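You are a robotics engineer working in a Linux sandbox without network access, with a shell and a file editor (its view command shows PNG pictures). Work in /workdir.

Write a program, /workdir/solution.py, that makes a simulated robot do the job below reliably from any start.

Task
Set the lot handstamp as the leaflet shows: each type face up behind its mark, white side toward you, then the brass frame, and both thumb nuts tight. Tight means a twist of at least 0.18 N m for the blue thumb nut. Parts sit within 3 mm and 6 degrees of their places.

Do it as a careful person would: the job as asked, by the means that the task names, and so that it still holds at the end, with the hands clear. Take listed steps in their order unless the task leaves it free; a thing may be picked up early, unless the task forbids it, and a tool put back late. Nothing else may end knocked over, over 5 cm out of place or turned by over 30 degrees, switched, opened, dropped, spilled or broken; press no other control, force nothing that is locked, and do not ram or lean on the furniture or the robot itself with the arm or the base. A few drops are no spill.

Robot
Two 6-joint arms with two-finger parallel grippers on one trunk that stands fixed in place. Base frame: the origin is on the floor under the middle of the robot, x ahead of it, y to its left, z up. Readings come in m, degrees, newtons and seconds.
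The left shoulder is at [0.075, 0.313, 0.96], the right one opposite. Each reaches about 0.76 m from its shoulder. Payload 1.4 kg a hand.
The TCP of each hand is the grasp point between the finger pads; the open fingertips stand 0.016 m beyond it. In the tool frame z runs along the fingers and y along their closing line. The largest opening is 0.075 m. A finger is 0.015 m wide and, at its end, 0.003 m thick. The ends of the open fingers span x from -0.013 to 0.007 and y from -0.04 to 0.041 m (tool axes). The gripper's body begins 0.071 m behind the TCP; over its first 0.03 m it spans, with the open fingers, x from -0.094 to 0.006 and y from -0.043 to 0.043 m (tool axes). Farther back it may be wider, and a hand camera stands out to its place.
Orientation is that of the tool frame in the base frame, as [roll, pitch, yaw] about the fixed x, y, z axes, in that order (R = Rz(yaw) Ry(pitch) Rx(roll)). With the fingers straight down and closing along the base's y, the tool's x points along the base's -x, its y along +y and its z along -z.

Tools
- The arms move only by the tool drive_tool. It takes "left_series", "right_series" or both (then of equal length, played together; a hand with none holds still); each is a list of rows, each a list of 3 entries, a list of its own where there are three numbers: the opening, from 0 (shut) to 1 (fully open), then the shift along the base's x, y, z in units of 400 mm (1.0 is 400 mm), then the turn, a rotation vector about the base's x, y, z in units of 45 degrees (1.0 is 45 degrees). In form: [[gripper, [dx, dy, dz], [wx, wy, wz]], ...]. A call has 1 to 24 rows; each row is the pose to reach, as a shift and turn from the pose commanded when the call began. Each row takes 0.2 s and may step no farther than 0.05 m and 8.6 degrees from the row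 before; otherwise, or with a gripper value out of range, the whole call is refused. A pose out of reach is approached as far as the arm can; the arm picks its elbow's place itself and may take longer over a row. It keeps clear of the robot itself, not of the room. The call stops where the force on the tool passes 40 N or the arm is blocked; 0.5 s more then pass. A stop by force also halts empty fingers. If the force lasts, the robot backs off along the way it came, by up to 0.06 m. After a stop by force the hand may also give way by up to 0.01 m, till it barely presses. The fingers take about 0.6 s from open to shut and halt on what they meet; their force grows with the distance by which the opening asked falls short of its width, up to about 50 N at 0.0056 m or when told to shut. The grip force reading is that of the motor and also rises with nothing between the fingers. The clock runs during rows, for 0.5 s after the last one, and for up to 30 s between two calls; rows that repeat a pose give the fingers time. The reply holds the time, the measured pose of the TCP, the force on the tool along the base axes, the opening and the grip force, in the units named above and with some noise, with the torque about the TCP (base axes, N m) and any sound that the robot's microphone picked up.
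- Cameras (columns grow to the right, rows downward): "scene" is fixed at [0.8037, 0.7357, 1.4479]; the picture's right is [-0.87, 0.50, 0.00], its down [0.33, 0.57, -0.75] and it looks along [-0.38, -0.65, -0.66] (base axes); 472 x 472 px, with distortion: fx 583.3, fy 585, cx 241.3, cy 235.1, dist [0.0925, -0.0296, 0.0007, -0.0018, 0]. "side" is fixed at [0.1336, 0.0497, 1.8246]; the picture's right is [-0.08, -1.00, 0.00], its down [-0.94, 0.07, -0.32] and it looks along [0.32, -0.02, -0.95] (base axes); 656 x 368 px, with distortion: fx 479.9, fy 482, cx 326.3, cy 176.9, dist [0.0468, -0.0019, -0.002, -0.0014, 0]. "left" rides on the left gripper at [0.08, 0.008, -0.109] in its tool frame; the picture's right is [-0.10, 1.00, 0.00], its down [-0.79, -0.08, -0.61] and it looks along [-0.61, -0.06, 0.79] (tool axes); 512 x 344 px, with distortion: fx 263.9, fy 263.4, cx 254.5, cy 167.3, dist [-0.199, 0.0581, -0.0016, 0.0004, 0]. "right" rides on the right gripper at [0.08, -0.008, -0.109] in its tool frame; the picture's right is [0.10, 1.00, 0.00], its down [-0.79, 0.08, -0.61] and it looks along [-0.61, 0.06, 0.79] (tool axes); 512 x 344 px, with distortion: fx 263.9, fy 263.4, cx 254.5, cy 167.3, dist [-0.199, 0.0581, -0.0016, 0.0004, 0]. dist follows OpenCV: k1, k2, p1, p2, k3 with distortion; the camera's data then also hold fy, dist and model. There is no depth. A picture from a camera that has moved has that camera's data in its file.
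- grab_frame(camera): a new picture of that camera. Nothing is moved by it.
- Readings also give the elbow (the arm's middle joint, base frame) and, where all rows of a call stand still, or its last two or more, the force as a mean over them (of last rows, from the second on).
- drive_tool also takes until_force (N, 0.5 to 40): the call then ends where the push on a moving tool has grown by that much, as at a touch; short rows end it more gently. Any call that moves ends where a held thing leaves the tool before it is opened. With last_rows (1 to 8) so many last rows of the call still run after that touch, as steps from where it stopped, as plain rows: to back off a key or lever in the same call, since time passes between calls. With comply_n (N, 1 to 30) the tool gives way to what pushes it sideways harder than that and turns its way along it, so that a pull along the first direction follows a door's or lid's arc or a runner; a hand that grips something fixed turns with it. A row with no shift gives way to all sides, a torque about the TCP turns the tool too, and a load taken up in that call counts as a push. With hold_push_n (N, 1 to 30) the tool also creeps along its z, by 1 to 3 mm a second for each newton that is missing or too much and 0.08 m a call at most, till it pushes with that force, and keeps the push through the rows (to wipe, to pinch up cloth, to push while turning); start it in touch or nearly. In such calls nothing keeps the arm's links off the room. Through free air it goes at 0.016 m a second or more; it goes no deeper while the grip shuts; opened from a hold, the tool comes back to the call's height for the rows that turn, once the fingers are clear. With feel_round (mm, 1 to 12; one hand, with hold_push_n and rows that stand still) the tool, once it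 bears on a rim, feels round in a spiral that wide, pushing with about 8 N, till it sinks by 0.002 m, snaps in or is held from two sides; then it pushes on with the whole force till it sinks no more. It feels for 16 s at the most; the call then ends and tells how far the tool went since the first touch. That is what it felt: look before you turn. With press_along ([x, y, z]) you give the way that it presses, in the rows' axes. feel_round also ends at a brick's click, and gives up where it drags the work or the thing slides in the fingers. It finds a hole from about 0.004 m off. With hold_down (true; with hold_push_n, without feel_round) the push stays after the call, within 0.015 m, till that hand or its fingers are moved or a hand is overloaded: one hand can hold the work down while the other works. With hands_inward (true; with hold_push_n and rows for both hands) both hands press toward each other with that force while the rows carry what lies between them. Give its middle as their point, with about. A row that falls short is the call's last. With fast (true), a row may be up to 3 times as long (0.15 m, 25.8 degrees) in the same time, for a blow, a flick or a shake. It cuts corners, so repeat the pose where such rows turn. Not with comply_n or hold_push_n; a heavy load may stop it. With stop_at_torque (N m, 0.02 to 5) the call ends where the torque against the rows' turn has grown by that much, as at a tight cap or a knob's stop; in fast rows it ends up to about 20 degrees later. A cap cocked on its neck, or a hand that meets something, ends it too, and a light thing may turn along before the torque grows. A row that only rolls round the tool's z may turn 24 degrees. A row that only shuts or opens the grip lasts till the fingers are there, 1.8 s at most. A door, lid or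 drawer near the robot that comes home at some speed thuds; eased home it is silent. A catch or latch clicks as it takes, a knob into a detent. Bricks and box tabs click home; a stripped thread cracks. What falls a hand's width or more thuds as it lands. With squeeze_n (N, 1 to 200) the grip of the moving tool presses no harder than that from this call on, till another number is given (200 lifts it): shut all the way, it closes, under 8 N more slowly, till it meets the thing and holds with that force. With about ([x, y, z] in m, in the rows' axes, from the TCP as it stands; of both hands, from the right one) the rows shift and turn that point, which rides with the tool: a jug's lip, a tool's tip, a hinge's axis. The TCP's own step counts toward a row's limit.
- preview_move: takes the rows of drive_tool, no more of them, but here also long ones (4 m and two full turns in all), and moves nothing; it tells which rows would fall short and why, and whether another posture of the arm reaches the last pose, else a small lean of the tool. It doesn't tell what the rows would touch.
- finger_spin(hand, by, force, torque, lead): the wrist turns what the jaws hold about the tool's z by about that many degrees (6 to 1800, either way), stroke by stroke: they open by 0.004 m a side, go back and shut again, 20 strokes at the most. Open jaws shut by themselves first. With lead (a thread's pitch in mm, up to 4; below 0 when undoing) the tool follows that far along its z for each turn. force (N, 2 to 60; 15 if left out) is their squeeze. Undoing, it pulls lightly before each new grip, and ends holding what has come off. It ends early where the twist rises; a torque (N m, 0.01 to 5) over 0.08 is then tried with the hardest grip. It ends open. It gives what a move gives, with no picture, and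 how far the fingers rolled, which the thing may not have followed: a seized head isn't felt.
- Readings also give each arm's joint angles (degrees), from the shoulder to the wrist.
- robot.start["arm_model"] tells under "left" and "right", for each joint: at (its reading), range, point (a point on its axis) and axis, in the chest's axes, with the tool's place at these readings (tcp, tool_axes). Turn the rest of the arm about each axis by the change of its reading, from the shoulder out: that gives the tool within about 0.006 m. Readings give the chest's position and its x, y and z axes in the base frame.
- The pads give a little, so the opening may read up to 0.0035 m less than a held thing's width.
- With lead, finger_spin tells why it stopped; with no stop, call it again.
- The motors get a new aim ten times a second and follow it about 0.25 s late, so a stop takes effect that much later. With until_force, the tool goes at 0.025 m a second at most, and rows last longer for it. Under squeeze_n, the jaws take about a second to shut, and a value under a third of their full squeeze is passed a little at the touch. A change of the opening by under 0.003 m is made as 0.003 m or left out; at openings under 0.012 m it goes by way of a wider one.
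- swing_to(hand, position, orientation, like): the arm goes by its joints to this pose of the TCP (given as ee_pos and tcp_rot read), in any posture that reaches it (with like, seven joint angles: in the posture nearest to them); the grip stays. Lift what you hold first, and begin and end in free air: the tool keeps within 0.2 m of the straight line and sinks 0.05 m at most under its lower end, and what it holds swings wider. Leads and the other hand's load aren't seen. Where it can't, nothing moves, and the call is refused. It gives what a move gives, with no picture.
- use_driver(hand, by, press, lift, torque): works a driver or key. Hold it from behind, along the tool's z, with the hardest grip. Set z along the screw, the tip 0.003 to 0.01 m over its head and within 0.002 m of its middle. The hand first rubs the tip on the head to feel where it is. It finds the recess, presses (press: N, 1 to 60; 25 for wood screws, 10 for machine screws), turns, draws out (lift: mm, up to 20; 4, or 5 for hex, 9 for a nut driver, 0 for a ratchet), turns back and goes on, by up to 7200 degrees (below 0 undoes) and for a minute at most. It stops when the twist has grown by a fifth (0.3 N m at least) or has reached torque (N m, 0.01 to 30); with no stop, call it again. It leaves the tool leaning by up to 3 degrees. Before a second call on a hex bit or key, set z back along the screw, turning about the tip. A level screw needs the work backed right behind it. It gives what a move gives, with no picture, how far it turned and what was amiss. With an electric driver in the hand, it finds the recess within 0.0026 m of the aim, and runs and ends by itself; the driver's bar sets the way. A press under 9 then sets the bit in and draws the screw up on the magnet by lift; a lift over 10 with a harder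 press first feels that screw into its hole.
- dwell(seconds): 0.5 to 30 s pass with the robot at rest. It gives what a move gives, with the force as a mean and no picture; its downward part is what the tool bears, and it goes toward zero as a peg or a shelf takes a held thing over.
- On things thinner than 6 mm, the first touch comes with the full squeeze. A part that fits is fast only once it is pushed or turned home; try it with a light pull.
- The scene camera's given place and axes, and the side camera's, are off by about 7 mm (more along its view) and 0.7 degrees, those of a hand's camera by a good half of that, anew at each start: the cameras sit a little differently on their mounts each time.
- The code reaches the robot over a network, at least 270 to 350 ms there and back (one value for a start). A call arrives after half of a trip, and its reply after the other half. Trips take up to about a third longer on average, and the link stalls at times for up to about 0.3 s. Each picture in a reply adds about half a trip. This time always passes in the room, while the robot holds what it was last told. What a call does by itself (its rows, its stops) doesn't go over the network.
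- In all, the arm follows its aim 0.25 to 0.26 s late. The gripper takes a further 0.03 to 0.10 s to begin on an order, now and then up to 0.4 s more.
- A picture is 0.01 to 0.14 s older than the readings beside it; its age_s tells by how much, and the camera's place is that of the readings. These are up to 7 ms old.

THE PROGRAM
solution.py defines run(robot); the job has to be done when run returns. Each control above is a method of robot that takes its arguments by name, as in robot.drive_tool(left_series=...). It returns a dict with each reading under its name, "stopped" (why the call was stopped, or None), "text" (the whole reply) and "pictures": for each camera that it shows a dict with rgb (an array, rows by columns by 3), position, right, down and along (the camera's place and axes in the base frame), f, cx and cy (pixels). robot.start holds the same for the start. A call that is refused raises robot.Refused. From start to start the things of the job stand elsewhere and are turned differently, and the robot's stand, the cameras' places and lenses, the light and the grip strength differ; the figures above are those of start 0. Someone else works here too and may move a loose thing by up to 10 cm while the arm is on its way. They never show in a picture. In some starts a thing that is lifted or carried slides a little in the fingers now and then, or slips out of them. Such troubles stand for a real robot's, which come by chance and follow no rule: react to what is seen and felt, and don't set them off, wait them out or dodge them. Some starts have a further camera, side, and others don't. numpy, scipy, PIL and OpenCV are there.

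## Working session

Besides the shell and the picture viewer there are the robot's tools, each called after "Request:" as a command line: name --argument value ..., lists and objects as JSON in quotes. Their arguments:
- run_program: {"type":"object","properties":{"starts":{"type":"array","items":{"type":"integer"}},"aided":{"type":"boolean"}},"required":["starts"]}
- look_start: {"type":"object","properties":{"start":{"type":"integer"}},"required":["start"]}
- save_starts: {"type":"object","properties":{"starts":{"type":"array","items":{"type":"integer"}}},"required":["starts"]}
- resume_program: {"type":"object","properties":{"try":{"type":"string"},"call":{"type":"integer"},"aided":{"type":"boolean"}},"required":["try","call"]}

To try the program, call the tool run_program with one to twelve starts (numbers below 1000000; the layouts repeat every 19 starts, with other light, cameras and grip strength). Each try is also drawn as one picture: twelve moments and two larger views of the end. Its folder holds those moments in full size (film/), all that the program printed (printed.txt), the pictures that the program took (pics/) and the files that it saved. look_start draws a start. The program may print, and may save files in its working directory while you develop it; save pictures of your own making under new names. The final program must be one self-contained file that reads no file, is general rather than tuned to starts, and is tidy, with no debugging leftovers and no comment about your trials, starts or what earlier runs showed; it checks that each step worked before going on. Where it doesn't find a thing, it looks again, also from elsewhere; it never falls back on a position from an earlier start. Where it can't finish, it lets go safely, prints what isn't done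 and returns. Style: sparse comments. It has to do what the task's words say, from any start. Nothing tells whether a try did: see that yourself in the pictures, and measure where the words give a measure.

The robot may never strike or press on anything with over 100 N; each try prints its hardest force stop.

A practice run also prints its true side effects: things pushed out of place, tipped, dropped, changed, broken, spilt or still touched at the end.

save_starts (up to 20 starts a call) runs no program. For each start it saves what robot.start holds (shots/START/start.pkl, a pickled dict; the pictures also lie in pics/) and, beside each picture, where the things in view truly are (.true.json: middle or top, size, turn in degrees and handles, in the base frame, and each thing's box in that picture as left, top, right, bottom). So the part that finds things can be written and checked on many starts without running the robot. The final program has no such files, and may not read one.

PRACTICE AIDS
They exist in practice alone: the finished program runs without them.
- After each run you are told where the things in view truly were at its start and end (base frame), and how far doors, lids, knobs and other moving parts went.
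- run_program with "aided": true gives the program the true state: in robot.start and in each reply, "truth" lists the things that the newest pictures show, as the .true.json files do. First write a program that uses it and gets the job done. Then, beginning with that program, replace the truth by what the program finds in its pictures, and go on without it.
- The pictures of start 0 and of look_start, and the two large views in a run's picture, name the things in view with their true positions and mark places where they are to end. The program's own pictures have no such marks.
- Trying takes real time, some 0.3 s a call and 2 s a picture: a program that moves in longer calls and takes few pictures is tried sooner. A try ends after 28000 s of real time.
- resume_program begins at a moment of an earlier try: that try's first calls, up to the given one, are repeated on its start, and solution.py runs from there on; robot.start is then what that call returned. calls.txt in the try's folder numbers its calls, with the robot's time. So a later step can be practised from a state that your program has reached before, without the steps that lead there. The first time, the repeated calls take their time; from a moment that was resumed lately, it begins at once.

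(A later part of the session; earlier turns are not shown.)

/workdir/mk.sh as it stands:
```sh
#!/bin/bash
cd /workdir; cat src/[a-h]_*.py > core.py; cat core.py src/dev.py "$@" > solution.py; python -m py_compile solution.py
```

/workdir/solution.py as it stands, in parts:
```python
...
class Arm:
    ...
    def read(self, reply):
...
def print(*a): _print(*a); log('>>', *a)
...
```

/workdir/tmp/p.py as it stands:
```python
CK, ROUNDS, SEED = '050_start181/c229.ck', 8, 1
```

Request:
resume_program --try "050_start181" --call 229 --aided true

```text
start 181: the program ran to its end; ended at 495 s after 10 calls; force stops 0; side effects: ls frame is still touched; picture: runs/051_start181/film.png
truly, at the start (base frame, m): figure nine type middle [0.383, 0.305, 0.74], turned -90.0 degrees; figure two type middle [0.383, 0.217, 0.74], turned -90.0 degrees; letter l type middle [0.383, 0.173, 0.74], turned -90.0 degrees; figure three type middle [0.445, 0.261, 0.74], turned -90.0 degrees; figure seven type middle [0.445, 0.217, 0.74], turned -90.0 degrees; figure four type middle [0.445, 0.173, 0.74], turned -90.0 degrees; letter t type middle [0.383, -0.261, 0.74], turned -90.0 degrees; letter o type middle [0.383, -0.305, 0.74], turned -90.0 degrees; brass clamp frame middle [0.543, -0.213, 0.738], turned -90.0 degrees; blue thumb nut middle [0.448, -0.176, 0.728], turned 29.0 degrees; blue thumb nut middle [0.453, -0.265, 0.728], turned -90.0 degrees; letter e type middle [0.383, 0.261, 0.74], turned -90.0 degrees; stamp leaflet middle [0.56, 0.118, 0.867], turned -90.0 degrees; handstamp block middle [0.428, 0.0, 0.744], turned -90.0 degrees; figure five type middle [0.445, 0.305, 0.74], turned -90.0 degrees; packing carton right flap middle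 [0.53, 0.38, 0.866], turned to 5.0 degrees (shut -90.0, open 60.0)
truly, at the end (base frame, m): figure nine type middle [0.429, 0.036, 0.756], turned -90.0 degrees; figure two type middle [0.429, 0.023, 0.756], turned -90.0 degrees; letter l type middle [0.428, -0.049, 0.756], turned -90.0 degrees; figure three type middle [0.429, 0.05, 0.756], turned -90.0 degrees; figure seven type middle [0.429, 0.008, 0.756], turned -89.0 degrees; figure four type middle [0.429, -0.008, 0.756], turned -90.0 degrees; letter t type middle [0.429, -0.022, 0.756], turned -90.0 degrees; letter o type middle [0.429, -0.036, 0.756], turned -90.0 degrees; brass clamp frame middle [0.544, -0.212, 0.778], turned -90.0 degrees; blue thumb nut middle [0.448, -0.176, 0.728], turned 29.0 degrees; blue thumb nut middle [0.453, -0.265, 0.728], turned -90.0 degrees; figure one type middle [0.383, -0.217, 0.74], turned -90.0 degrees; paper strip middle [0.665, -0.117, 0.711], its own corners [[0.645, -0.112, 0.71], [0.682, -0.127, 0.71], [0.685, -0.122, 0.71], [0.648, -0.107, 0.71]], 100% lying open; letter f type middle [0.383, -0.173, 0.74], turned -90.0 degrees; fragile label middle [0.751, -0.235, 0.713], turned -79.0 degrees; stamp board middle [0.494, 0.0, 0.722], turned -90.0 degrees
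truly, parts that move: packing carton right flap turns from -90 (shut) to 60 (open) degrees: 5 at the start, 5 to 5 on the way, 5 at the end; packing carton front flap turns from -90 (shut) to 60 (open) degrees: 6 at the start, 6 to 6 on the way, 6 at the end; packing carton left flap turns from -90 (shut) to 60 (open) degrees: 7 at the start, 7 to 7 on the way, 7 at the end
Traceback (most recent call last):
  File "solution.py", line 2303, in run
    try: main(p)
         ~~~~^^^
  File "solution.py", line 2357, in main
    job = resume(robot, CK); finish(job, lambda: frame_drops(job, ROUNDS, SEED))
                             ~~~~~~^^^^^^^^^^^^^^^^^^^^^^^^^^^^^^^^^^^^^^^^^^^^^
  File "solution.py", line 2309, in finish
    try: stage()
         ~~~~~^^
  File "solution.py", line 2357, in <lambda>
    job = resume(robot, CK); finish(job, lambda: frame_drops(job, ROUNDS, SEED))
                                                 ~~~~~~~~~~~^^^^^^^^^^^^^^^^^^^
  File "solution.py", line 2345, in frame_drops
    t0 = job.robot.last['clock']; arm = job.persist(take); _print('round', i, 'took %.0f s' % (job.robot.last['clock'] - t0))
                                                                                               ~~~~~~~~~~~~~~^^^^^^^^^
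KeyError: 'clock'
```

```bash
cd /workdir; sed -i "s/job.robot.last\['clock'\]/max(a.reply['clock'] for a in job.arms)/g" src/x14.py; ./mk.sh src/x14.py tmp/p.py; cat > tmp/smoke.py <<'E'
# compile-time name check
import ast,sys,builtins
src=open('/workdir/solution.py').read(); t=ast.parse(src)
names={n.id for n in ast.walk(t) if isinstance(n,ast.Name) and isinstance(n.ctx,ast.Load)}
defs={n.id for n in ast.walk(t) if isinstance(n,ast.Name) and not isinstance(n.ctx,ast.Load)}|{n.name for n in ast.walk(t) if isinstance(n,(ast.FunctionDef,ast.ClassDef))}|{n.arg for n in ast.walk(t) if isinstance(n,ast.arg)}|{(a.asname or a.name).split('.')[0] for n in ast.walk(t) if isinstance(n,(ast.Import,ast.ImportFrom)) for a in n.names}|{n.name for n in ast.walk(t) if isinstance(n,ast.ExceptHandler)}
print('undefined:',names-defs-set(dir(builtins)))
E
python tmp/smoke.py
```

```text
undefined: set()
```

Request:
resume_program --try "050_start181" --call 229 --aided true

```text
start 181: the program ran to its end; ended at 866 s after 176 calls; force stops 0; side effects: none; picture: runs/052_start181/film.png
truly, at the start (base frame, m): figure nine type middle [0.383, 0.305, 0.74], turned -90.0 degrees; figure two type middle [0.383, 0.217, 0.74], turned -90.0 degrees; letter l type middle [0.383, 0.173, 0.74], turned -90.0 degrees; figure three type middle [0.445, 0.261, 0.74], turned -90.0 degrees; figure seven type middle [0.445, 0.217, 0.74], turned -90.0 degrees; figure four type middle [0.445, 0.173, 0.74], turned -90.0 degrees; letter t type middle [0.383, -0.261, 0.74], turned -90.0 degrees; letter o type middle [0.383, -0.305, 0.74], turned -90.0 degrees; brass clamp frame middle [0.543, -0.213, 0.738], turned -90.0 degrees; blue thumb nut middle [0.448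, -0.176, 0.728], turned 29.0 degrees; blue thumb nut middle [0.453, -0.265, 0.728], turned -90.0 degrees; letter e type middle [0.383, 0.261, 0.74], turned -90.0 degrees; stamp leaflet middle [0.56, 0.118, 0.867], turned -90.0 degrees; handstamp block middle [0.428, 0.0, 0.744], turned -90.0 degrees; figure five type middle [0.445, 0.305, 0.74], turned -90.0 degrees; packing carton right flap middle [0.53, 0.38, 0.866], turned to 5.0 degrees (shut -90.0, open 60.0)
truly, at the end (base frame, m): figure nine type middle [0.429, 0.036, 0.756], turned -90.0 degrees; figure two type middle [0.429, 0.023, 0.756], turned -90.0 degrees; letter l type middle [0.428, -0.049, 0.756], turned -90.0 degrees; figure three type middle [0.429, 0.05, 0.756], turned -90.0 degrees; figure seven type middle [0.429, 0.008, 0.756], turned -89.0 degrees; figure four type middle [0.429, -0.008, 0.756], turned -90.0 degrees; letter t type middle [0.429, -0.022, 0.756], turned -90.0 degrees; letter o type middle [0.429, -0.036, 0.756], turned -90.0 degrees; brass clamp frame middle [0.381, -0.008, 0.733], turned -90.0 degrees; blue thumb nut middle [0.448, -0.176, 0.728], turned 29.0 degrees; blue thumb nut middle [0.453, -0.265, 0.728], turned -90.0 degrees; packing carton front flap middle [0.47, 0.465, 0.87], turned to 6.0 degrees (shut -90.0, open 60.0); packing carton left flap middle [0.53, 0.55, 0.866], turned to 7.0 degrees (shut -90.0, open 60.0); packing carton right flap middle [0.53, 0.38, 0.866], turned to 5.0 degrees (shut -90.0, open 60.0); letter e type middle [0.383, 0.261, 0.74], turned -90.0 degrees; figure five type middle [0.445, 0.305, 0.74], turned -90.0 degrees
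truly, parts that move: packing carton right flap turns from -90 (shut) to 60 (open) degrees: 5 at the start, 5 to 5 on the way, 5 at the end; sheet end turns from -120 (shut) to 120 (open) degrees: 0 at the start, 0 to 0 on the way, 0 at the end; packing carton front flap turns from -90 (shut) to 60 (open) degrees: 6 at the start, 6 to 6 on the way, 6 at the end; packing carton left flap turns from -90 (shut) to 60 (open) degrees: 7 at the start, 7 to 7 on the way, 7 at the end
Trouble: stopped in row 5 (right hand): the held thing left the tool; the commanded pose is now the measured one
round 0 took 38 s
  lies [-120.    3.   -8.] y1 t0
Trouble: no room for the fingers at the brass frame
Trouble: no room for the fingers at the brass frame
Trouble: no way to take the brass frame
Trouble: the brass frame is not where it was
round 1 took 79 s
  lies [  72. -224.   11.] y0 t22
round 2 took 142 s
  lies [-47.  -8.  11.] y0 t19
Trouble: no way to take the brass frame
Trouble: no way to take the brass frame
Trouble: no way to take the brass frame
Trouble: no way to take the brass frame
Trouble: no way to take the brass frame
Trouble: no way to take the brass frame
Trouble: no way to take the brass frame
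Trouble: no way to take the brass frame
Stopped: no way to take the brass frame
Not done: brass frame, a tight thumb nut, a tight thumb nut
```

```bash
cd /workdir && ls && wc -l src/*.py && ls runs | tail -20 && cat mk.sh
```

```text
__pycache__
core.py
geo.py
kin.py
lib0.py
mk.sh
model0.py
pics
runs
shots
solution.py
src
start0
tmp
trk.py
    87 src/a_geom.py
   257 src/b_model.py
   264 src/c_vision.py
   187 src/c_vision2.py
   300 src/d_arm.py
   136 src/dev.py
    82 src/e_plan.py
   418 src/f_bench.py
   586 src/g_job.py
    23 src/x1.py
    24 src/x10.py
     6 src/x11.py
    13 src/x12.py
    14 src/x13.py
    40 src/x14.py
    20 src/x2.py
    14 src/x3.py
    23 src/x4.py
    26 src/x5.py
    21 src/x6.py
    16 src/x7.py
     5 src/x8.py
    13 src/x9.py
  2575 total
049_start152
049_start153
049_start155
049_start163
049_start164
049_start165
049_start166
049_start168
050_start173
050_start175
050_start176
050_start177
050_start178
050_start179
050_start180
050_start181
050_start186
050_start188
051_start181
052_start181
#!/bin/bash
cd /workdir; cat src/[a-h]_*.py > core.py; cat core.py src/dev.py "$@" > solution.py; python -m py_compile solution.py
```

```bash
cd /workdir && cat src/g_job.py
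```

```text
# ---------------------------------------------------------------- handling

RELAY_COST, DETOUR_COST = 6, 40
NO_WAY = np.inf, None, None, None
SQUEEZES = {'type': 20, 'nut': 25, 'frame': 200}
WEIGHTS = {'type': 0, 'nut': 0, 'frame': 4.4}
# A type enters the slot tipped forward by this many degrees.
TIP = 4


class Handler(Bench):
    """Takes parts, passes them on and sets them down."""

    def options(self, body, T, seating, most=10):
        """The cheapest ways to take a thing from a pose or to seat it there: (cost, arm, grip)."""
        grips = [g for g in grips_for(body.kind) if g.seats or not seating]
        obstacles, options = self.obstacles(body), []
        tools = T @ np.array([g.tool for g in grips])
        for arm in self.arms:
            costs = reach_costs(arm, tools)
            if seating and body.kind == 'type':
                costs = np.maximum(costs, reach_costs(arm, nudged(T, np.r_[0, 0, 0, Y * TIP * DEG]) @ inv(T) @ tools))
            costs, ways = costs + [g.cost + self.grudges[arm, g] for g in grips] + self.whims(len(grips)), []
            for k in np.argsort(costs):
                if np.isinf(costs[k]) or len(ways) >= most and costs[k] > sorted(w[0] for w in ways)[most - 1]:
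                    break
                ways.append((costs[k] + room_cost(arm, obstacles, tools[k], grips[k], seating), arm, grips[k]))
            options += sorted((w for w in ways if np.isfinite(w[0])), key=by_first)[:most]
        return sorted(options, key=by_first)

    def spots(self, body):
        """Free places where a thing can be set down, to be taken anew."""
        if body.kind == 'frame':
            spots = [yawed((x, y, TABLE), a) for x in (-125, -110) for y in range(-200, 201, 40) for a in (-10, 0, 10)]
        else:
            spots = [yawed((x, y, z), a) for x, z in ((-112, TABLE), (-56, 0)) for y in range(-120, 121, 40)
                     for a in range(0, 360 if body.kind == 'type' else 30, 30)]
        obstacles, outline = self.obstacles(body), body.outline[body.outline[:, 2] < 2] + 12 * Z
        return np.array([T for T in spots if obstacles.distance(carried(T, outline)).min() > 9])

    def relay(self, body, takes, seats, spots, best=NO_WAY):
        """The best way by a spot, if it beats `best`. Where one spot won't do, it leads toward the middle."""
        obstacles = self.obstacles(body)
        if not takes or not len(spots):
            return best
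        there = np.array([cost + reach_costs(arm, spots @ grip.down) for cost, arm, grip in takes])
        back = np.array([cost + reach_costs(arm, spots @ grip.tool) for cost, arm, grip in seats]
                        + [DETOUR_COST + np.abs(yaw_of(spots)) / 15 + np.abs(spots[:, 1, 3]) / 20])
        totals = RELAY_COST + there[:, None] + back + np.abs(spots[:, 1, 3]) / 200 + (spots[:, 2, 3] < 0) / 2
        totals += self.whims(len(spots))

        @functools.cache
        def room(arm, grip, spot, down):
            return room_cost(arm, obstacles, spots[spot] @ (grip.down if down else grip.tool), grip)

        for i, k, spot in zip(*np.unravel_index(np.argsort(totals, None), totals.shape)):
            if not totals[i, k, spot] < best[0] - 1:
                break
            cost = totals[i, k, spot] + room(*takes[i][1:], spot, True)
            if cost < best[0] and k < len(seats):
                cost += room(*seats[k][1:], spot, False)
            best = min(best, (cost, *takes[i][1:], spots[spot]), key=by_first)
        return best

    def by_spot(self, body, takes, seats=(), best=NO_WAY):
        """Like `relay`; a fallen type that can't be stood up at once is laid down where it can."""
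        spots = self.spots(body)
        best = self.relay(body, takes, seats, spots, best)
        if best is not NO_WAY or body.kind != 'type' or body.standing_type or not len(spots):
            return best
        attitude = max(body.attitudes(), key=lambda T: T[2, :3] @ body.T[2, :3])
        rightings = [(reach_costs(arm, spots @ grip.down).min(), arm, grip) for arm in self.arms
                     for grip in grips_for('type') if not grip.seats and (attitude @ grip.tool)[2, 2] < -0.6]
        takes = [(cost, arm, Grip(grip.tool, grip.width, 0)) for cost, arm, grip in takes]
        return self.relay(body, takes, rightings, spots @ attitude)

    def plan(self, body, goal):
        """The cost and the first move of the best way to a goal: arm, grip, and a spot if it goes by one."""
        obstacles, poses = self.obstacles(body), body.poses_alike()
        seats, best, chosen = self.options(body, goal, True, 40), NO_WAY, body.T
        for seat_cost, arm, grip in seats:
            if seat_cost > min(best[0], seats[0][0] + 10):
                break
            for cost, T in zip(seat_cost + reach_costs(arm, poses @ grip.tool), poses):
                if cost < best[0] and (cost := cost + room_cost(arm, obstacles, T @ grip.tool, grip)) < best[0]:
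                    best, chosen = (cost, arm, grip, None), T
        if seats and best[0] > RELAY_COST + seats[0][0]:
            takes = self.options(body, body.T, False, 10 if body.T[2, 2] > 0.9 else 40)
            best = self.by_spot(body, takes, seats[:10], best)
        if best[3] is None:
            body.T = chosen
        return best

    def pick(self, arm, body, grip):
        self.grudges[arm, grip] += 3
        self.use(arm)
        self.travel(arm, shifted(body.T @ grip.tool, Z * 45), grip.opening)
        share = 0
        for height, within in ((21, 2), (0, 1.2)):
            self.take_stock(arm)
            share = max(share - 0.1, self.found.get(body, (0, 0))[1])
            if body not in self.bodies or height == 0 and share < 0.4:
                body.sure = False
                raise Trouble('the %s is not where it was' % body.name)
            if np.isinf(room_cost(arm, self.obstacles(body), body.T @ grip.tool, grip)):
                raise Trouble('no room for the fingers at the ' + body.name)
            arm.settle(shifted(body.T @ grip.tool, Z * height), within)
        arm.set_opening(0, may_stop=True, squeeze_n=SQUEEZES[body.kind])
        if not -4.5 < arm.opening - grip.width < 2.5:
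            arm.set_opening(grip.opening)
            self.forget(body)
            raise Trouble('missed the ' + body.name)

        def between_pads(tool):
            return nudged(inv(grip.tool), gap(inv(tool) @ body.T, inv(grip.tool)) * (1, 0, 1, 0, 1, 0))

        body.T = nudged(body.T, gap(arm.tool @ between_pads(arm.tool), body.T) * (1, 1, 0, 0, 0, 1))
        body.doubt = spread((1, 1, 0.2), (0.7, 0.7, 1.5))
        with contextlib.suppress(Unseen):
            self.look(arm)
        arm.taken = arm.anchor = arm.grip = between_pads(arm.tool)
        arm.held, body.holder, arm.way, arm.burden = body, arm, grip, WEIGHTS[body.kind]
        arm.slide(shifted(arm.tool, Z * 45))
        self.look(arm)

    def put(self, arm, spot):
        body = arm.held

        def resting():
            tool = spot @ arm.way.down @ inv(arm.grip @ arm.way.tool)
            lowest = np.vstack([carried(arm.grip, body.outline), finger_points(arm.opening, [17], 5)])
            return shifted(tool, Z * (carried(spot, body.outline)[:, 2].min() - carried(tool, lowest)[:, 2].min()))

        self.travel(arm, shifted(resting(), Z * 35))
        self.take_stock(arm)
        arm.slide(shifted(resting(), Z * 5))
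        arm.slide(shifted(resting(), -Z), 3)
        self.release(arm, 14)
        body.sure = body.name != UNREAD and body.T[:3, 2] @ spot[:3, 2] > 0.9
        body.T = nudged(spot, gap(body.T, spot) * (1, 1, 0, 0, 0, 1))
        body.doubt = spread((2, 2, 0.05), (0.1, 0.1, 3) if body.T[2, 2] > 0.9 else 3)
        arm.slide(shifted(arm.tool, Z * 45))
        self.take_stock(arm)

    @staticmethod
    def release(arm, extra):
        if arm.burden:
            arm.unload()
        arm.held.holder = None
        arm.held = None
        arm.set_opening(arm.opening + extra)

    def fetch(self, name, goal):
        """Gets a part into a hand that can seat it at its goal."""
        for _ in range(5):
            body = self.find(name, goal[:3, 3])
            _, arm, grip, spot = self.plan(body, goal)
            if arm is None:
                body.sure = False
                break
            self.pick(arm, body, grip)
            if spot is None:
                return arm
            self.put(arm, spot)
        raise Trouble('no way to take the ' + name)

    def set_aside(self, arm):
        _, _, grip, spot = self.by_spot(arm.held, [(0, arm, arm.way)])
        if spot is None:
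            raise Trouble('nowhere to put the ' + arm.held.name)
        arm.way = grip
        self.put(arm, spot)

    def move_aside(self, body):
        _, arm, grip, spot = self.by_spot(body, self.options(body, body.T, False, 40))
        if arm is None:
            raise Trouble('no way to take the ' + body.name)
        self.pick(arm, body, grip)
        self.put(arm, spot)

    def clear_hand(self):
        """Brings the working hand up and empty."""
        arm = self.active or self.arms[0]
        arm.aim_anew()
        if arm.held:
            arm.set_opening(0, 3, may_stop=True)
            if arm.opening < arm.way.width - 6:
                self.forget(arm.held)
                arm.held, arm.burden = None, 0
        if not arm.held and arm.asked == 0:
            arm.set_opening(arm.opening + 12)
        if arm.tool[2, 3] < 90 and not arm.slide(shifted(arm.tool, Z * 40), may_stop=True):
            arm.slide(shifted(arm.tool, (-25, 0, 25)), may_stop=True)
        if arm.held:
            with contextlib.suppress(Unseen):
                self.look(arm)
            self.set_aside(arm)

    def persist(self, step, *arguments, tries=8):
        """Repeats a step till it works."""
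        self.grudges.clear()
        for attempt in range(tries):
            self.whim = attempt
            try:
                if attempt:
                    self.clear_hand()
                return step(*arguments)
            except Exception as trouble:
                print('Trouble:', trouble)
                if attempt == tries - 1:
                    raise

    def work(self, arm, poses, pace):
        """Takes the held thing through some poses that may lie beyond what it touches."""
        tools = [arm.tool] + [T @ inv(arm.grip) for T in poses]
        paces = np.broadcast_to(pace, len(poses))
        arm.follow(np.vstack([arm.line(a, b, p, False) for a, b, p in zip(tools, tools[1:], paces)]))

    def ease_down(self, arm, goal, ledges):
        """Works the held thing down to its goal on the block, past the ledges that it may land on."""
        def at(x, y, z):
            return self.block.T @ goal @ pose((x, y, z)) @ inv(arm.grip)

        def off():
            return (inv(self.block.T @ goal) @ arm.held.T)[:3, 3]

        def passes(top, below):
            arm.tremble([at(0, 0, z) for z in np.linspace(off()[2], top - 2, int(abs(off()[2] - top)) + 2)],
                        strength=0.8, fade=4)
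            centre, rows = np.zeros(2), np.arange(18)
            for radius in (0, 1.3, 2.2, 3, 1.7):
                if off()[2] < below:
                    break
                angles = rows * 0.5 + self.rng.uniform(0, 2 * np.pi)
                ring = radius * np.interp(rows, (0, 3, 15, 17), (0, 1, 1, 0)) * [np.cos(angles), np.sin(angles)]
                push = np.minimum(rows / 3, 1) * (2 + 0.3 * arm.burden)
                arm.tremble([at(*xy, top - 2) for xy in centre + ring.T], -push[:, None] * Z, 0.8, 5)
                centre = np.clip(centre - 0.6 * off()[:2], -3, 3)
            return off()[2] < below

        hover = ledges[0][0] + 7
        self.travel(arm, at(0, 0, hover + 16))
        self.look(arm)
        for _ in range(6):
            for _ in range(2):
                arm.poise(at(0, 0, hover), tries=2)
                self.look(arm)
            if all(passes(*ledge) for ledge in ledges):
                self.look(arm)
                if off()[2] < ledges[-1][1] + 1:
                    return
            arm.tremble([at(0, 0, z) for z in np.linspace(off()[2], hover + 2, 12)], strength=0.7, fade=4)
        raise Trouble('the %s would not go on' % arm.held.name)


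# --------------------------------------------------------------------- job

NUT_OPENING, THREAD = 42, 1.0
# Twists in N m that count as tight, stroke by stroke; they allow for the friction in the readings.
TWISTS = 0.45, 0.45, 0.4, 0.36, 0.33
NUT_SEAT = BLOCK_TOP + FRAME_THICK


class Job(Handler):
    def __init__(self, robot):
        super().__init__(robot)
        self.side, self.line, self.frame, self.nuts, self.tight = 1, [], None, {}, set()
        self.inspected = False

    def slot_place(self, count, side):
        """The pose of a type in a row that is packed from the slot's end toward -side."""
        return self.block.T @ pose((0, side * ((count + 0.5) * TYPE_WIDTH - SLOT_END), SLOT_FLOOR))

    def place_of(self, body):
        """For planning the line counts as packed, since each new type pushes it together."""
        return self.slot_place(self.line.index(body), self.side) if body in self.line else body.T

    def choose_side(self):
        """Chooses the end of the slot to begin at."""
        types, costs = {glyph: self.find('type ' + glyph) for glyph in LINE}, {}
        for side in (1, -1):
            poses, costs[side] = {body: body.T for body in types.values()}, 0
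            for count, glyph in enumerate(LINE[::side]):
                costs[side] += min(self.plan(types[glyph], self.slot_place(count, side))[0], 100)
                types[glyph].T = self.slot_place(count, side)
            for body, T in poses.items():
                body.T = T
        self.side = min(costs, key=costs.get)

    def seat_type(self):
        """Sets the next type down along its neighbour."""
        count, side = len(self.line), self.side

        def at(x, y, z, tip=TIP):
            return self.slot_place(count, side) @ pose((x, side * y, z), turn(Y * tip * DEG))

        def off():
            return (inv(at(0, 0, 0, 0)) @ body.T)[:3, 3] * (1, side, 1)

        arm = self.fetch('type ' + LINE[::side][count], at(0, 0, 0, 0))
        body = arm.held
        self.travel(arm, at(-2, 5, 44) @ inv(arm.grip))
        self.look(arm)
        for more in range(5):
            arm.settle(at(-2, 4, 17) @ inv(arm.grip), 1.5, 2)
            self.look(arm)
            along, press = (-0.5 - more if count else 5), -2 - more
            self.work(arm, [at(-2.5, along, 14), at(-2.5, along, 6), at(6 + more, along, 5), at(2, -1, press)], (3, 3, 2, 3))
            if off()[2] < 6.5 + 0.4 * more:
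                self.work(arm, [at(1, -1, press, 0), at(0, -5, press - 1, 0)], (4, 2))
                self.look(arm)
                # A type that has slid in the fingers seems too high or too far along.
                if off()[2] < min(2.5 + 1.5 * more, 6.5) and -6 < off()[1] < 2.5:
                    break
        else:
            raise Trouble('the %s would not go into the slot' % body.name)
        self.release(arm, 9)
        body.T = at(0, np.clip(off()[1], 0, 1), 0, 0)
        body.doubt, body.seated = spread((0.2, 0.7, 0.1), 0.4), True
        self.line.append(body)
        arm.slide(shifted(arm.tool, Z * 40))

    def add_type(self):
        if self.whim:
            self.check_line()
        if len(self.line) < len(LINE):
            self.clear_block('type ' + LINE[::self.side][len(self.line)])
            self.seat_type()
            self.look(self.active)
            if self.offset(self.line[-1]) is None:
                self.check_line()

    def offset(self, body):
        """How far along the slot the last picture shows a type from its mark; None unless it sits right."""
        mark = self.block.T @ pose((0, (LINE.index(body.name[-1]) - 3.5) * PITCH, SLOT_FLOOR))
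        face = Face(self.view, body.T[:3, 3] + FACE * Z)
        _, fit, T = face.best(face.like(body.name, mark, 20))
        off = gap(inv(mark) @ T, pose())
        reads_right = self.frame or face.lead(body.name, mark) > -0.03
        if fit > 0.7 and reads_right and abs(off[0]) < 1.8 and abs(off[1]) < 4.5:
            body.T = mark @ pose(off[1] * Y)
            return off[1]

    def offsets(self, types):
        """The offsets of some seated types, from as many views from the front as it takes."""
        offsets = [None] * len(types)
        for whim in (0, 4, 8):
            unread = [body for body, offset in zip(types, offsets) if offset is None]
            if unread:
                self.look(self.view_from(np.mean([b.middle for b in unread], 0) + 12 * Z, 50, facing=0, whim=whim))
                offsets = [self.offset(body) if offset is None else offset for body, offset in zip(types, offsets)]
        return offsets

    def check_line(self):
        """Reads the line; from the first type on that doesn't sit right, its types count as loose again."""
        offsets, wrong = self.offsets(self.line), []
        while None in offsets:
            body = self.line.pop()
            body.seated, body.sure = False, True
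            if offsets.pop() is None:
                wrong.append(body.name)
                self.forget(body)
        for name in wrong:
            print('Trouble: the %s does not sit right' % name)
            self.find(name)

    def clear_block(self, wanted):
        """Moves what lies loose on the block away, unless it is just the part wanted next."""
        strays = [body for body in self.loose() if (np.abs(body.middle[:2]) < (30, 115)).all()]
        if [body.name for body in strays] != [wanted]:
            for body in sorted(strays, key=lambda b: -self.side * b.middle[1]):
                self.move_aside(body)

    def set_line(self):
        self.persist(self.choose_side)
        for _ in range(3 * len(LINE)):
            self.persist(self.add_type)
            if len(self.line) == len(LINE):
                self.persist(self.spread_line)
                self.persist(self.check_line)
            if len(self.line) == len(LINE):
                return
        raise Trouble('the line does not read right')

    def lay_frame(self):
        goal = pose(Z * BLOCK_TOP)
        self.clear_block(FRAME)
        arm = self.fetch(FRAME, self.block.T @ goal)
        frame = arm.held
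        self.ease_down(arm, goal, [(24.5, 21), (18, 14.5), (0, 4)])
        self.release(arm, 10)
        frame.T = self.block.T @ goal
        arm.slide(shifted(arm.tool, Z * 45))
        return frame

    def set_frame(self):
        def sits():
            return np.abs(carried(inv(self.block.T) @ frame.T, frame.outline) - frame.outline - BLOCK_TOP * Z).max() < 2.5

        frame = self.find(FRAME)
        if not sits():
            frame = self.lay_frame()
        frame.doubt, self.block.doubt = spread((0.7, 0.7, 1), (0.5, 0.5, 0.4)), spread((1, 1, 0.05), (0.02, 0.02, 0.4))
        for body in self.line:
            body.doubt = spread((0.7, 1.5, 0.1), 0.4)
        for whim in (0, 4, 8):
            self.look(self.view_from(frame.middle, 80, whim=whim) if whim else self.active)
            if self.found.get(frame, (0, 0))[1] > 0.55 and sits():
                self.frame, frame.seated = frame, True
                return
        self.forget(frame)
        raise Trouble('the frame does not lie flat on the block')

    def spread_line(self):
        """Shares the slot's play out by pushing half of the types along, so that none is left far from its mark."""
        for limit in (1.7, 1.7, 2, 2.3):
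            offsets = self.offsets(self.line)
            if None in offsets or max(np.abs(offsets)) < limit:
                return
            way = -np.sign(max(offsets, key=abs))
            obstacles, grips = self.obstacles(*self.line), [g for g in grips_for('type') if g.seats]
            tools = self.block.T @ pose((0, way * TYPE_WIDTH, SLOT_FLOOR + 2)) @ np.array([g.tool for g in grips])
            cost, arm, tool = min(((cost + grip.cost + room_cost(arm, obstacles, tool, grip), arm, tool) for arm in self.arms
                                   for cost, grip, tool in zip(reach_costs(arm, tools), grips, tools)), key=by_first)
            if np.isinf(cost):
                return
            self.use(arm)
            self.travel(arm, shifted(tool, Z * 30), 30)
            self.look(arm)
            arm.settle(tool, 1.2)
            arm.set_opening(0, squeeze_n=10)
            arm.slide(shifted(arm.tool, 12 * way * Y), 2, may_stop=True)
            arm.set_opening(26)
            arm.slide(shifted(arm.tool, Z * 35))

    def start_nut(self, stud):
        goal = pose((0, stud, STUD_TOP))
        arm = self.fetch(NUT, shifted(self.block.T @ goal, -4 * Z))
        nut = arm.held
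        self.ease_down(arm, goal, [(0, -2.6)])
        self.release(arm, 16)
        nut.T, nut.doubt, nut.seated = shifted(self.block.T @ goal, Z * -3.8), spread((0.7, 0.7, 1), 0.3), True
        self.nuts[stud] = nut
        arm.slide(shifted(arm.tool, Z * 30))

    def strokes_for(self, centre):
        """The arm, tilt and yaws of the longest stroke that can be made round a stud."""
        obstacles = self.obstacles(self.block, self.frame, *self.nuts.values())
        yaws, best = np.arange(-180, 181, 10), (0, None)
        for arm, tilt in itertools.product(self.arms, (0, 10, 20, 30, 40, -10, -20, -30)):
            tools = pose(centre) @ np.array([nut_grip(yaw, tilt) for yaw in yaws])
            good = reach_costs(arm, tools) < 2.5
            good[good] = clearance(arm, obstacles, tools[good], NUT_OPENING) > 2
            for run in (list(run) for ok, run in itertools.groupby(yaws, dict(zip(yaws, good)).get) if ok):
                run = run[max(len(run) - 18, 0) // 2:][:18]
                merit = run[-1] - run[0] - abs(tilt) / 2 + 15 * (arm is self.active)
                if len(run) > 2:
                    best = max(best, (merit, arm, tilt, run[-1], run[0]), key=by_first)
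        if best[1] is None:
            raise Trouble('no room to turn a nut')
        return best[1:]

    def fit_nut(self, stud):
        """Starts a nut on a stud, runs it down with light strokes and tightens it."""
        def seat():
            return carried(self.block.T, np.array([[0, stud, NUT_SEAT]]))[0]

        def at(yaw):
            return pose(np.r_[seat()[:2], nut.T[2, 3]]) @ nut_grip(yaw, tilt)

        def sweep(begin, end):
            return arm.joints_for(np.array([at(yaw) for yaw in np.linspace(begin, end, abs(end - begin) // 7 + 2)]))[0]

        def twist():
            return arm.reply[arm.side + '_wrist_torque'][2]

        def give_up(why):
            self.forget(self.nuts.pop(stud))
            raise Trouble('the nut ' + why)

        def gauge():
            for _ in range(3):
                nut.doubt = spread((0.5, 0.5, 1), 0.2)
                self.look(arm)
                sight, miss = unit(nut.T[:3, 3] + NUT_THICK * Z - self.view.place), seat() - nut.T[:3, 3]
                if self.found.get(nut, (0, 0))[1] > 0.45 and norm(miss[:2]) < 5:
                    nut.T = shifted(nut.T, sight * (miss[:2] @ sight[:2]) / (sight[:2] @ sight[:2] + 0.03))
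                    return nut.T[2, 3] - seat()[2]
            give_up('is not on its stud')

        def stroke():
            """A light stroke: how far it went, and whether the nut held it back."""
            arm.set_opening(0, 1, may_stop=True, squeeze_n=10)
            whole = arm.follow(sweep(first, last), may_stop=True, stop_at_torque=0.1)
            if whole:
                idle.append(twist())
            end = min(range(first, last - 1, -2), key=lambda yaw: norm(gap(arm.tool, at(yaw))[3:]))
            arm.set_opening(NUT_OPENING, 1)
            nut.T = shifted(nut.T, -Z * np.clip(nut.T[2, 3] - seat()[2], 0, (first - end) / 360 * THREAD))
            arm.follow(sweep(end, first))
            return first - end, not whole or idle[-1] > np.median(idle) + 0.1

        def hard_stroke():
            """A short stroke with the hardest grip; gives the twist that the nut bore."""
            arm.set_opening(0, 1, may_stop=True, squeeze_n=200)
            felt = [0]
            for yaw in range(first - 3, max(last, first - 36) - 1, -3):
                arm.send(np.tile(arm.aim_for(at(yaw)), (2, 1)), 0, may_stop=True)
                felt.append(twist() - np.median(idle))
                if felt[-1] > TWISTS[0] or arm.opening < 22 or norm(gap(arm.tool, at(yaw))[:2]) > 5:
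                    break
            arm.set_opening(NUT_OPENING, 1)
            arm.follow(sweep(yaw, first))
            return max(felt)

        def tighten():
            for enough in TWISTS:
                felt = hard_stroke()
                if felt > enough or felt < 0.15:
                    break
            return felt > enough

        if stud not in self.nuts:
            self.start_nut(stud)
        nut = self.nuts[stud]
        arm, tilt, first, last = self.strokes_for(seat())
        self.use(arm)
        self.travel(arm, shifted(at(first), Z * 30), NUT_OPENING)
        gauge()
        arm.settle(at(first), 1.2)
        idle, turned, gauged = [0], 0, [(0, gauge())]
        while turned < 12 * 360:
            angle, snug = stroke()
            turned += max(angle, 30)
            if snug or turned > gauged[-1][0] + 330:
                gauged.append((turned, gauge()))
                height = gauged[-1][1]
                stalled = [turned - then for then, was in gauged if was < height + 0.5][0]
                if height < 2.2 + 0.3 * self.whim and (snug or stalled > 330) and tighten():
                    self.tight.add(stud)
                    arm.slide(shifted(arm.tool, Z * 35))
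                    return
                if height > 4 and stalled > 900:
                    give_up('does not take the thread')
        raise Trouble('the nut does not get tight')

    def inspect(self):
        if any(offset is None or abs(offset) > 3 for offset in self.offsets(self.line)):
            raise Trouble('the line does not read right')

    def do(self):
        self.persist(self.survey, tries=1)
        self.set_line()
        for step in (self.set_frame, self.spread_line, self.inspect):
            self.persist(step)
        for stud in (STUD_Y, -STUD_Y):
            self.persist(self.fit_nut, stud)
        self.persist(self.inspect, tries=3)
        self.inspected = True

    def leave(self):
        arm = self.active
        if arm:
                self.persist(self.clear_hand)
            if arm.held:
                arm.slide(shifted(arm.tool, -Z * arm.tool[2, 3]), may_stop=True, until_force=6)
                self.release(arm, 14)
            self.persist(self.park, arm)

    def undone(self):
        missing = ['type ' + glyph for glyph in LINE[::self.side][len(self.line):]]
        missing += [FRAME] * (self.frame is None) + ['a tight thumb nut'] * (2 - len(self.tight))
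        return missing or ['the last check'] * (not self.inspected)


def run(robot):
    job = Job(robot)
    for stage in (job.do, job.leave):
        try:
            stage()
        except Exception as trouble:
            print('Stopped:', trouble)
    print('Not done: ' + ', '.join(job.undone()) if job.undone() else 'The handstamp is set.')
```

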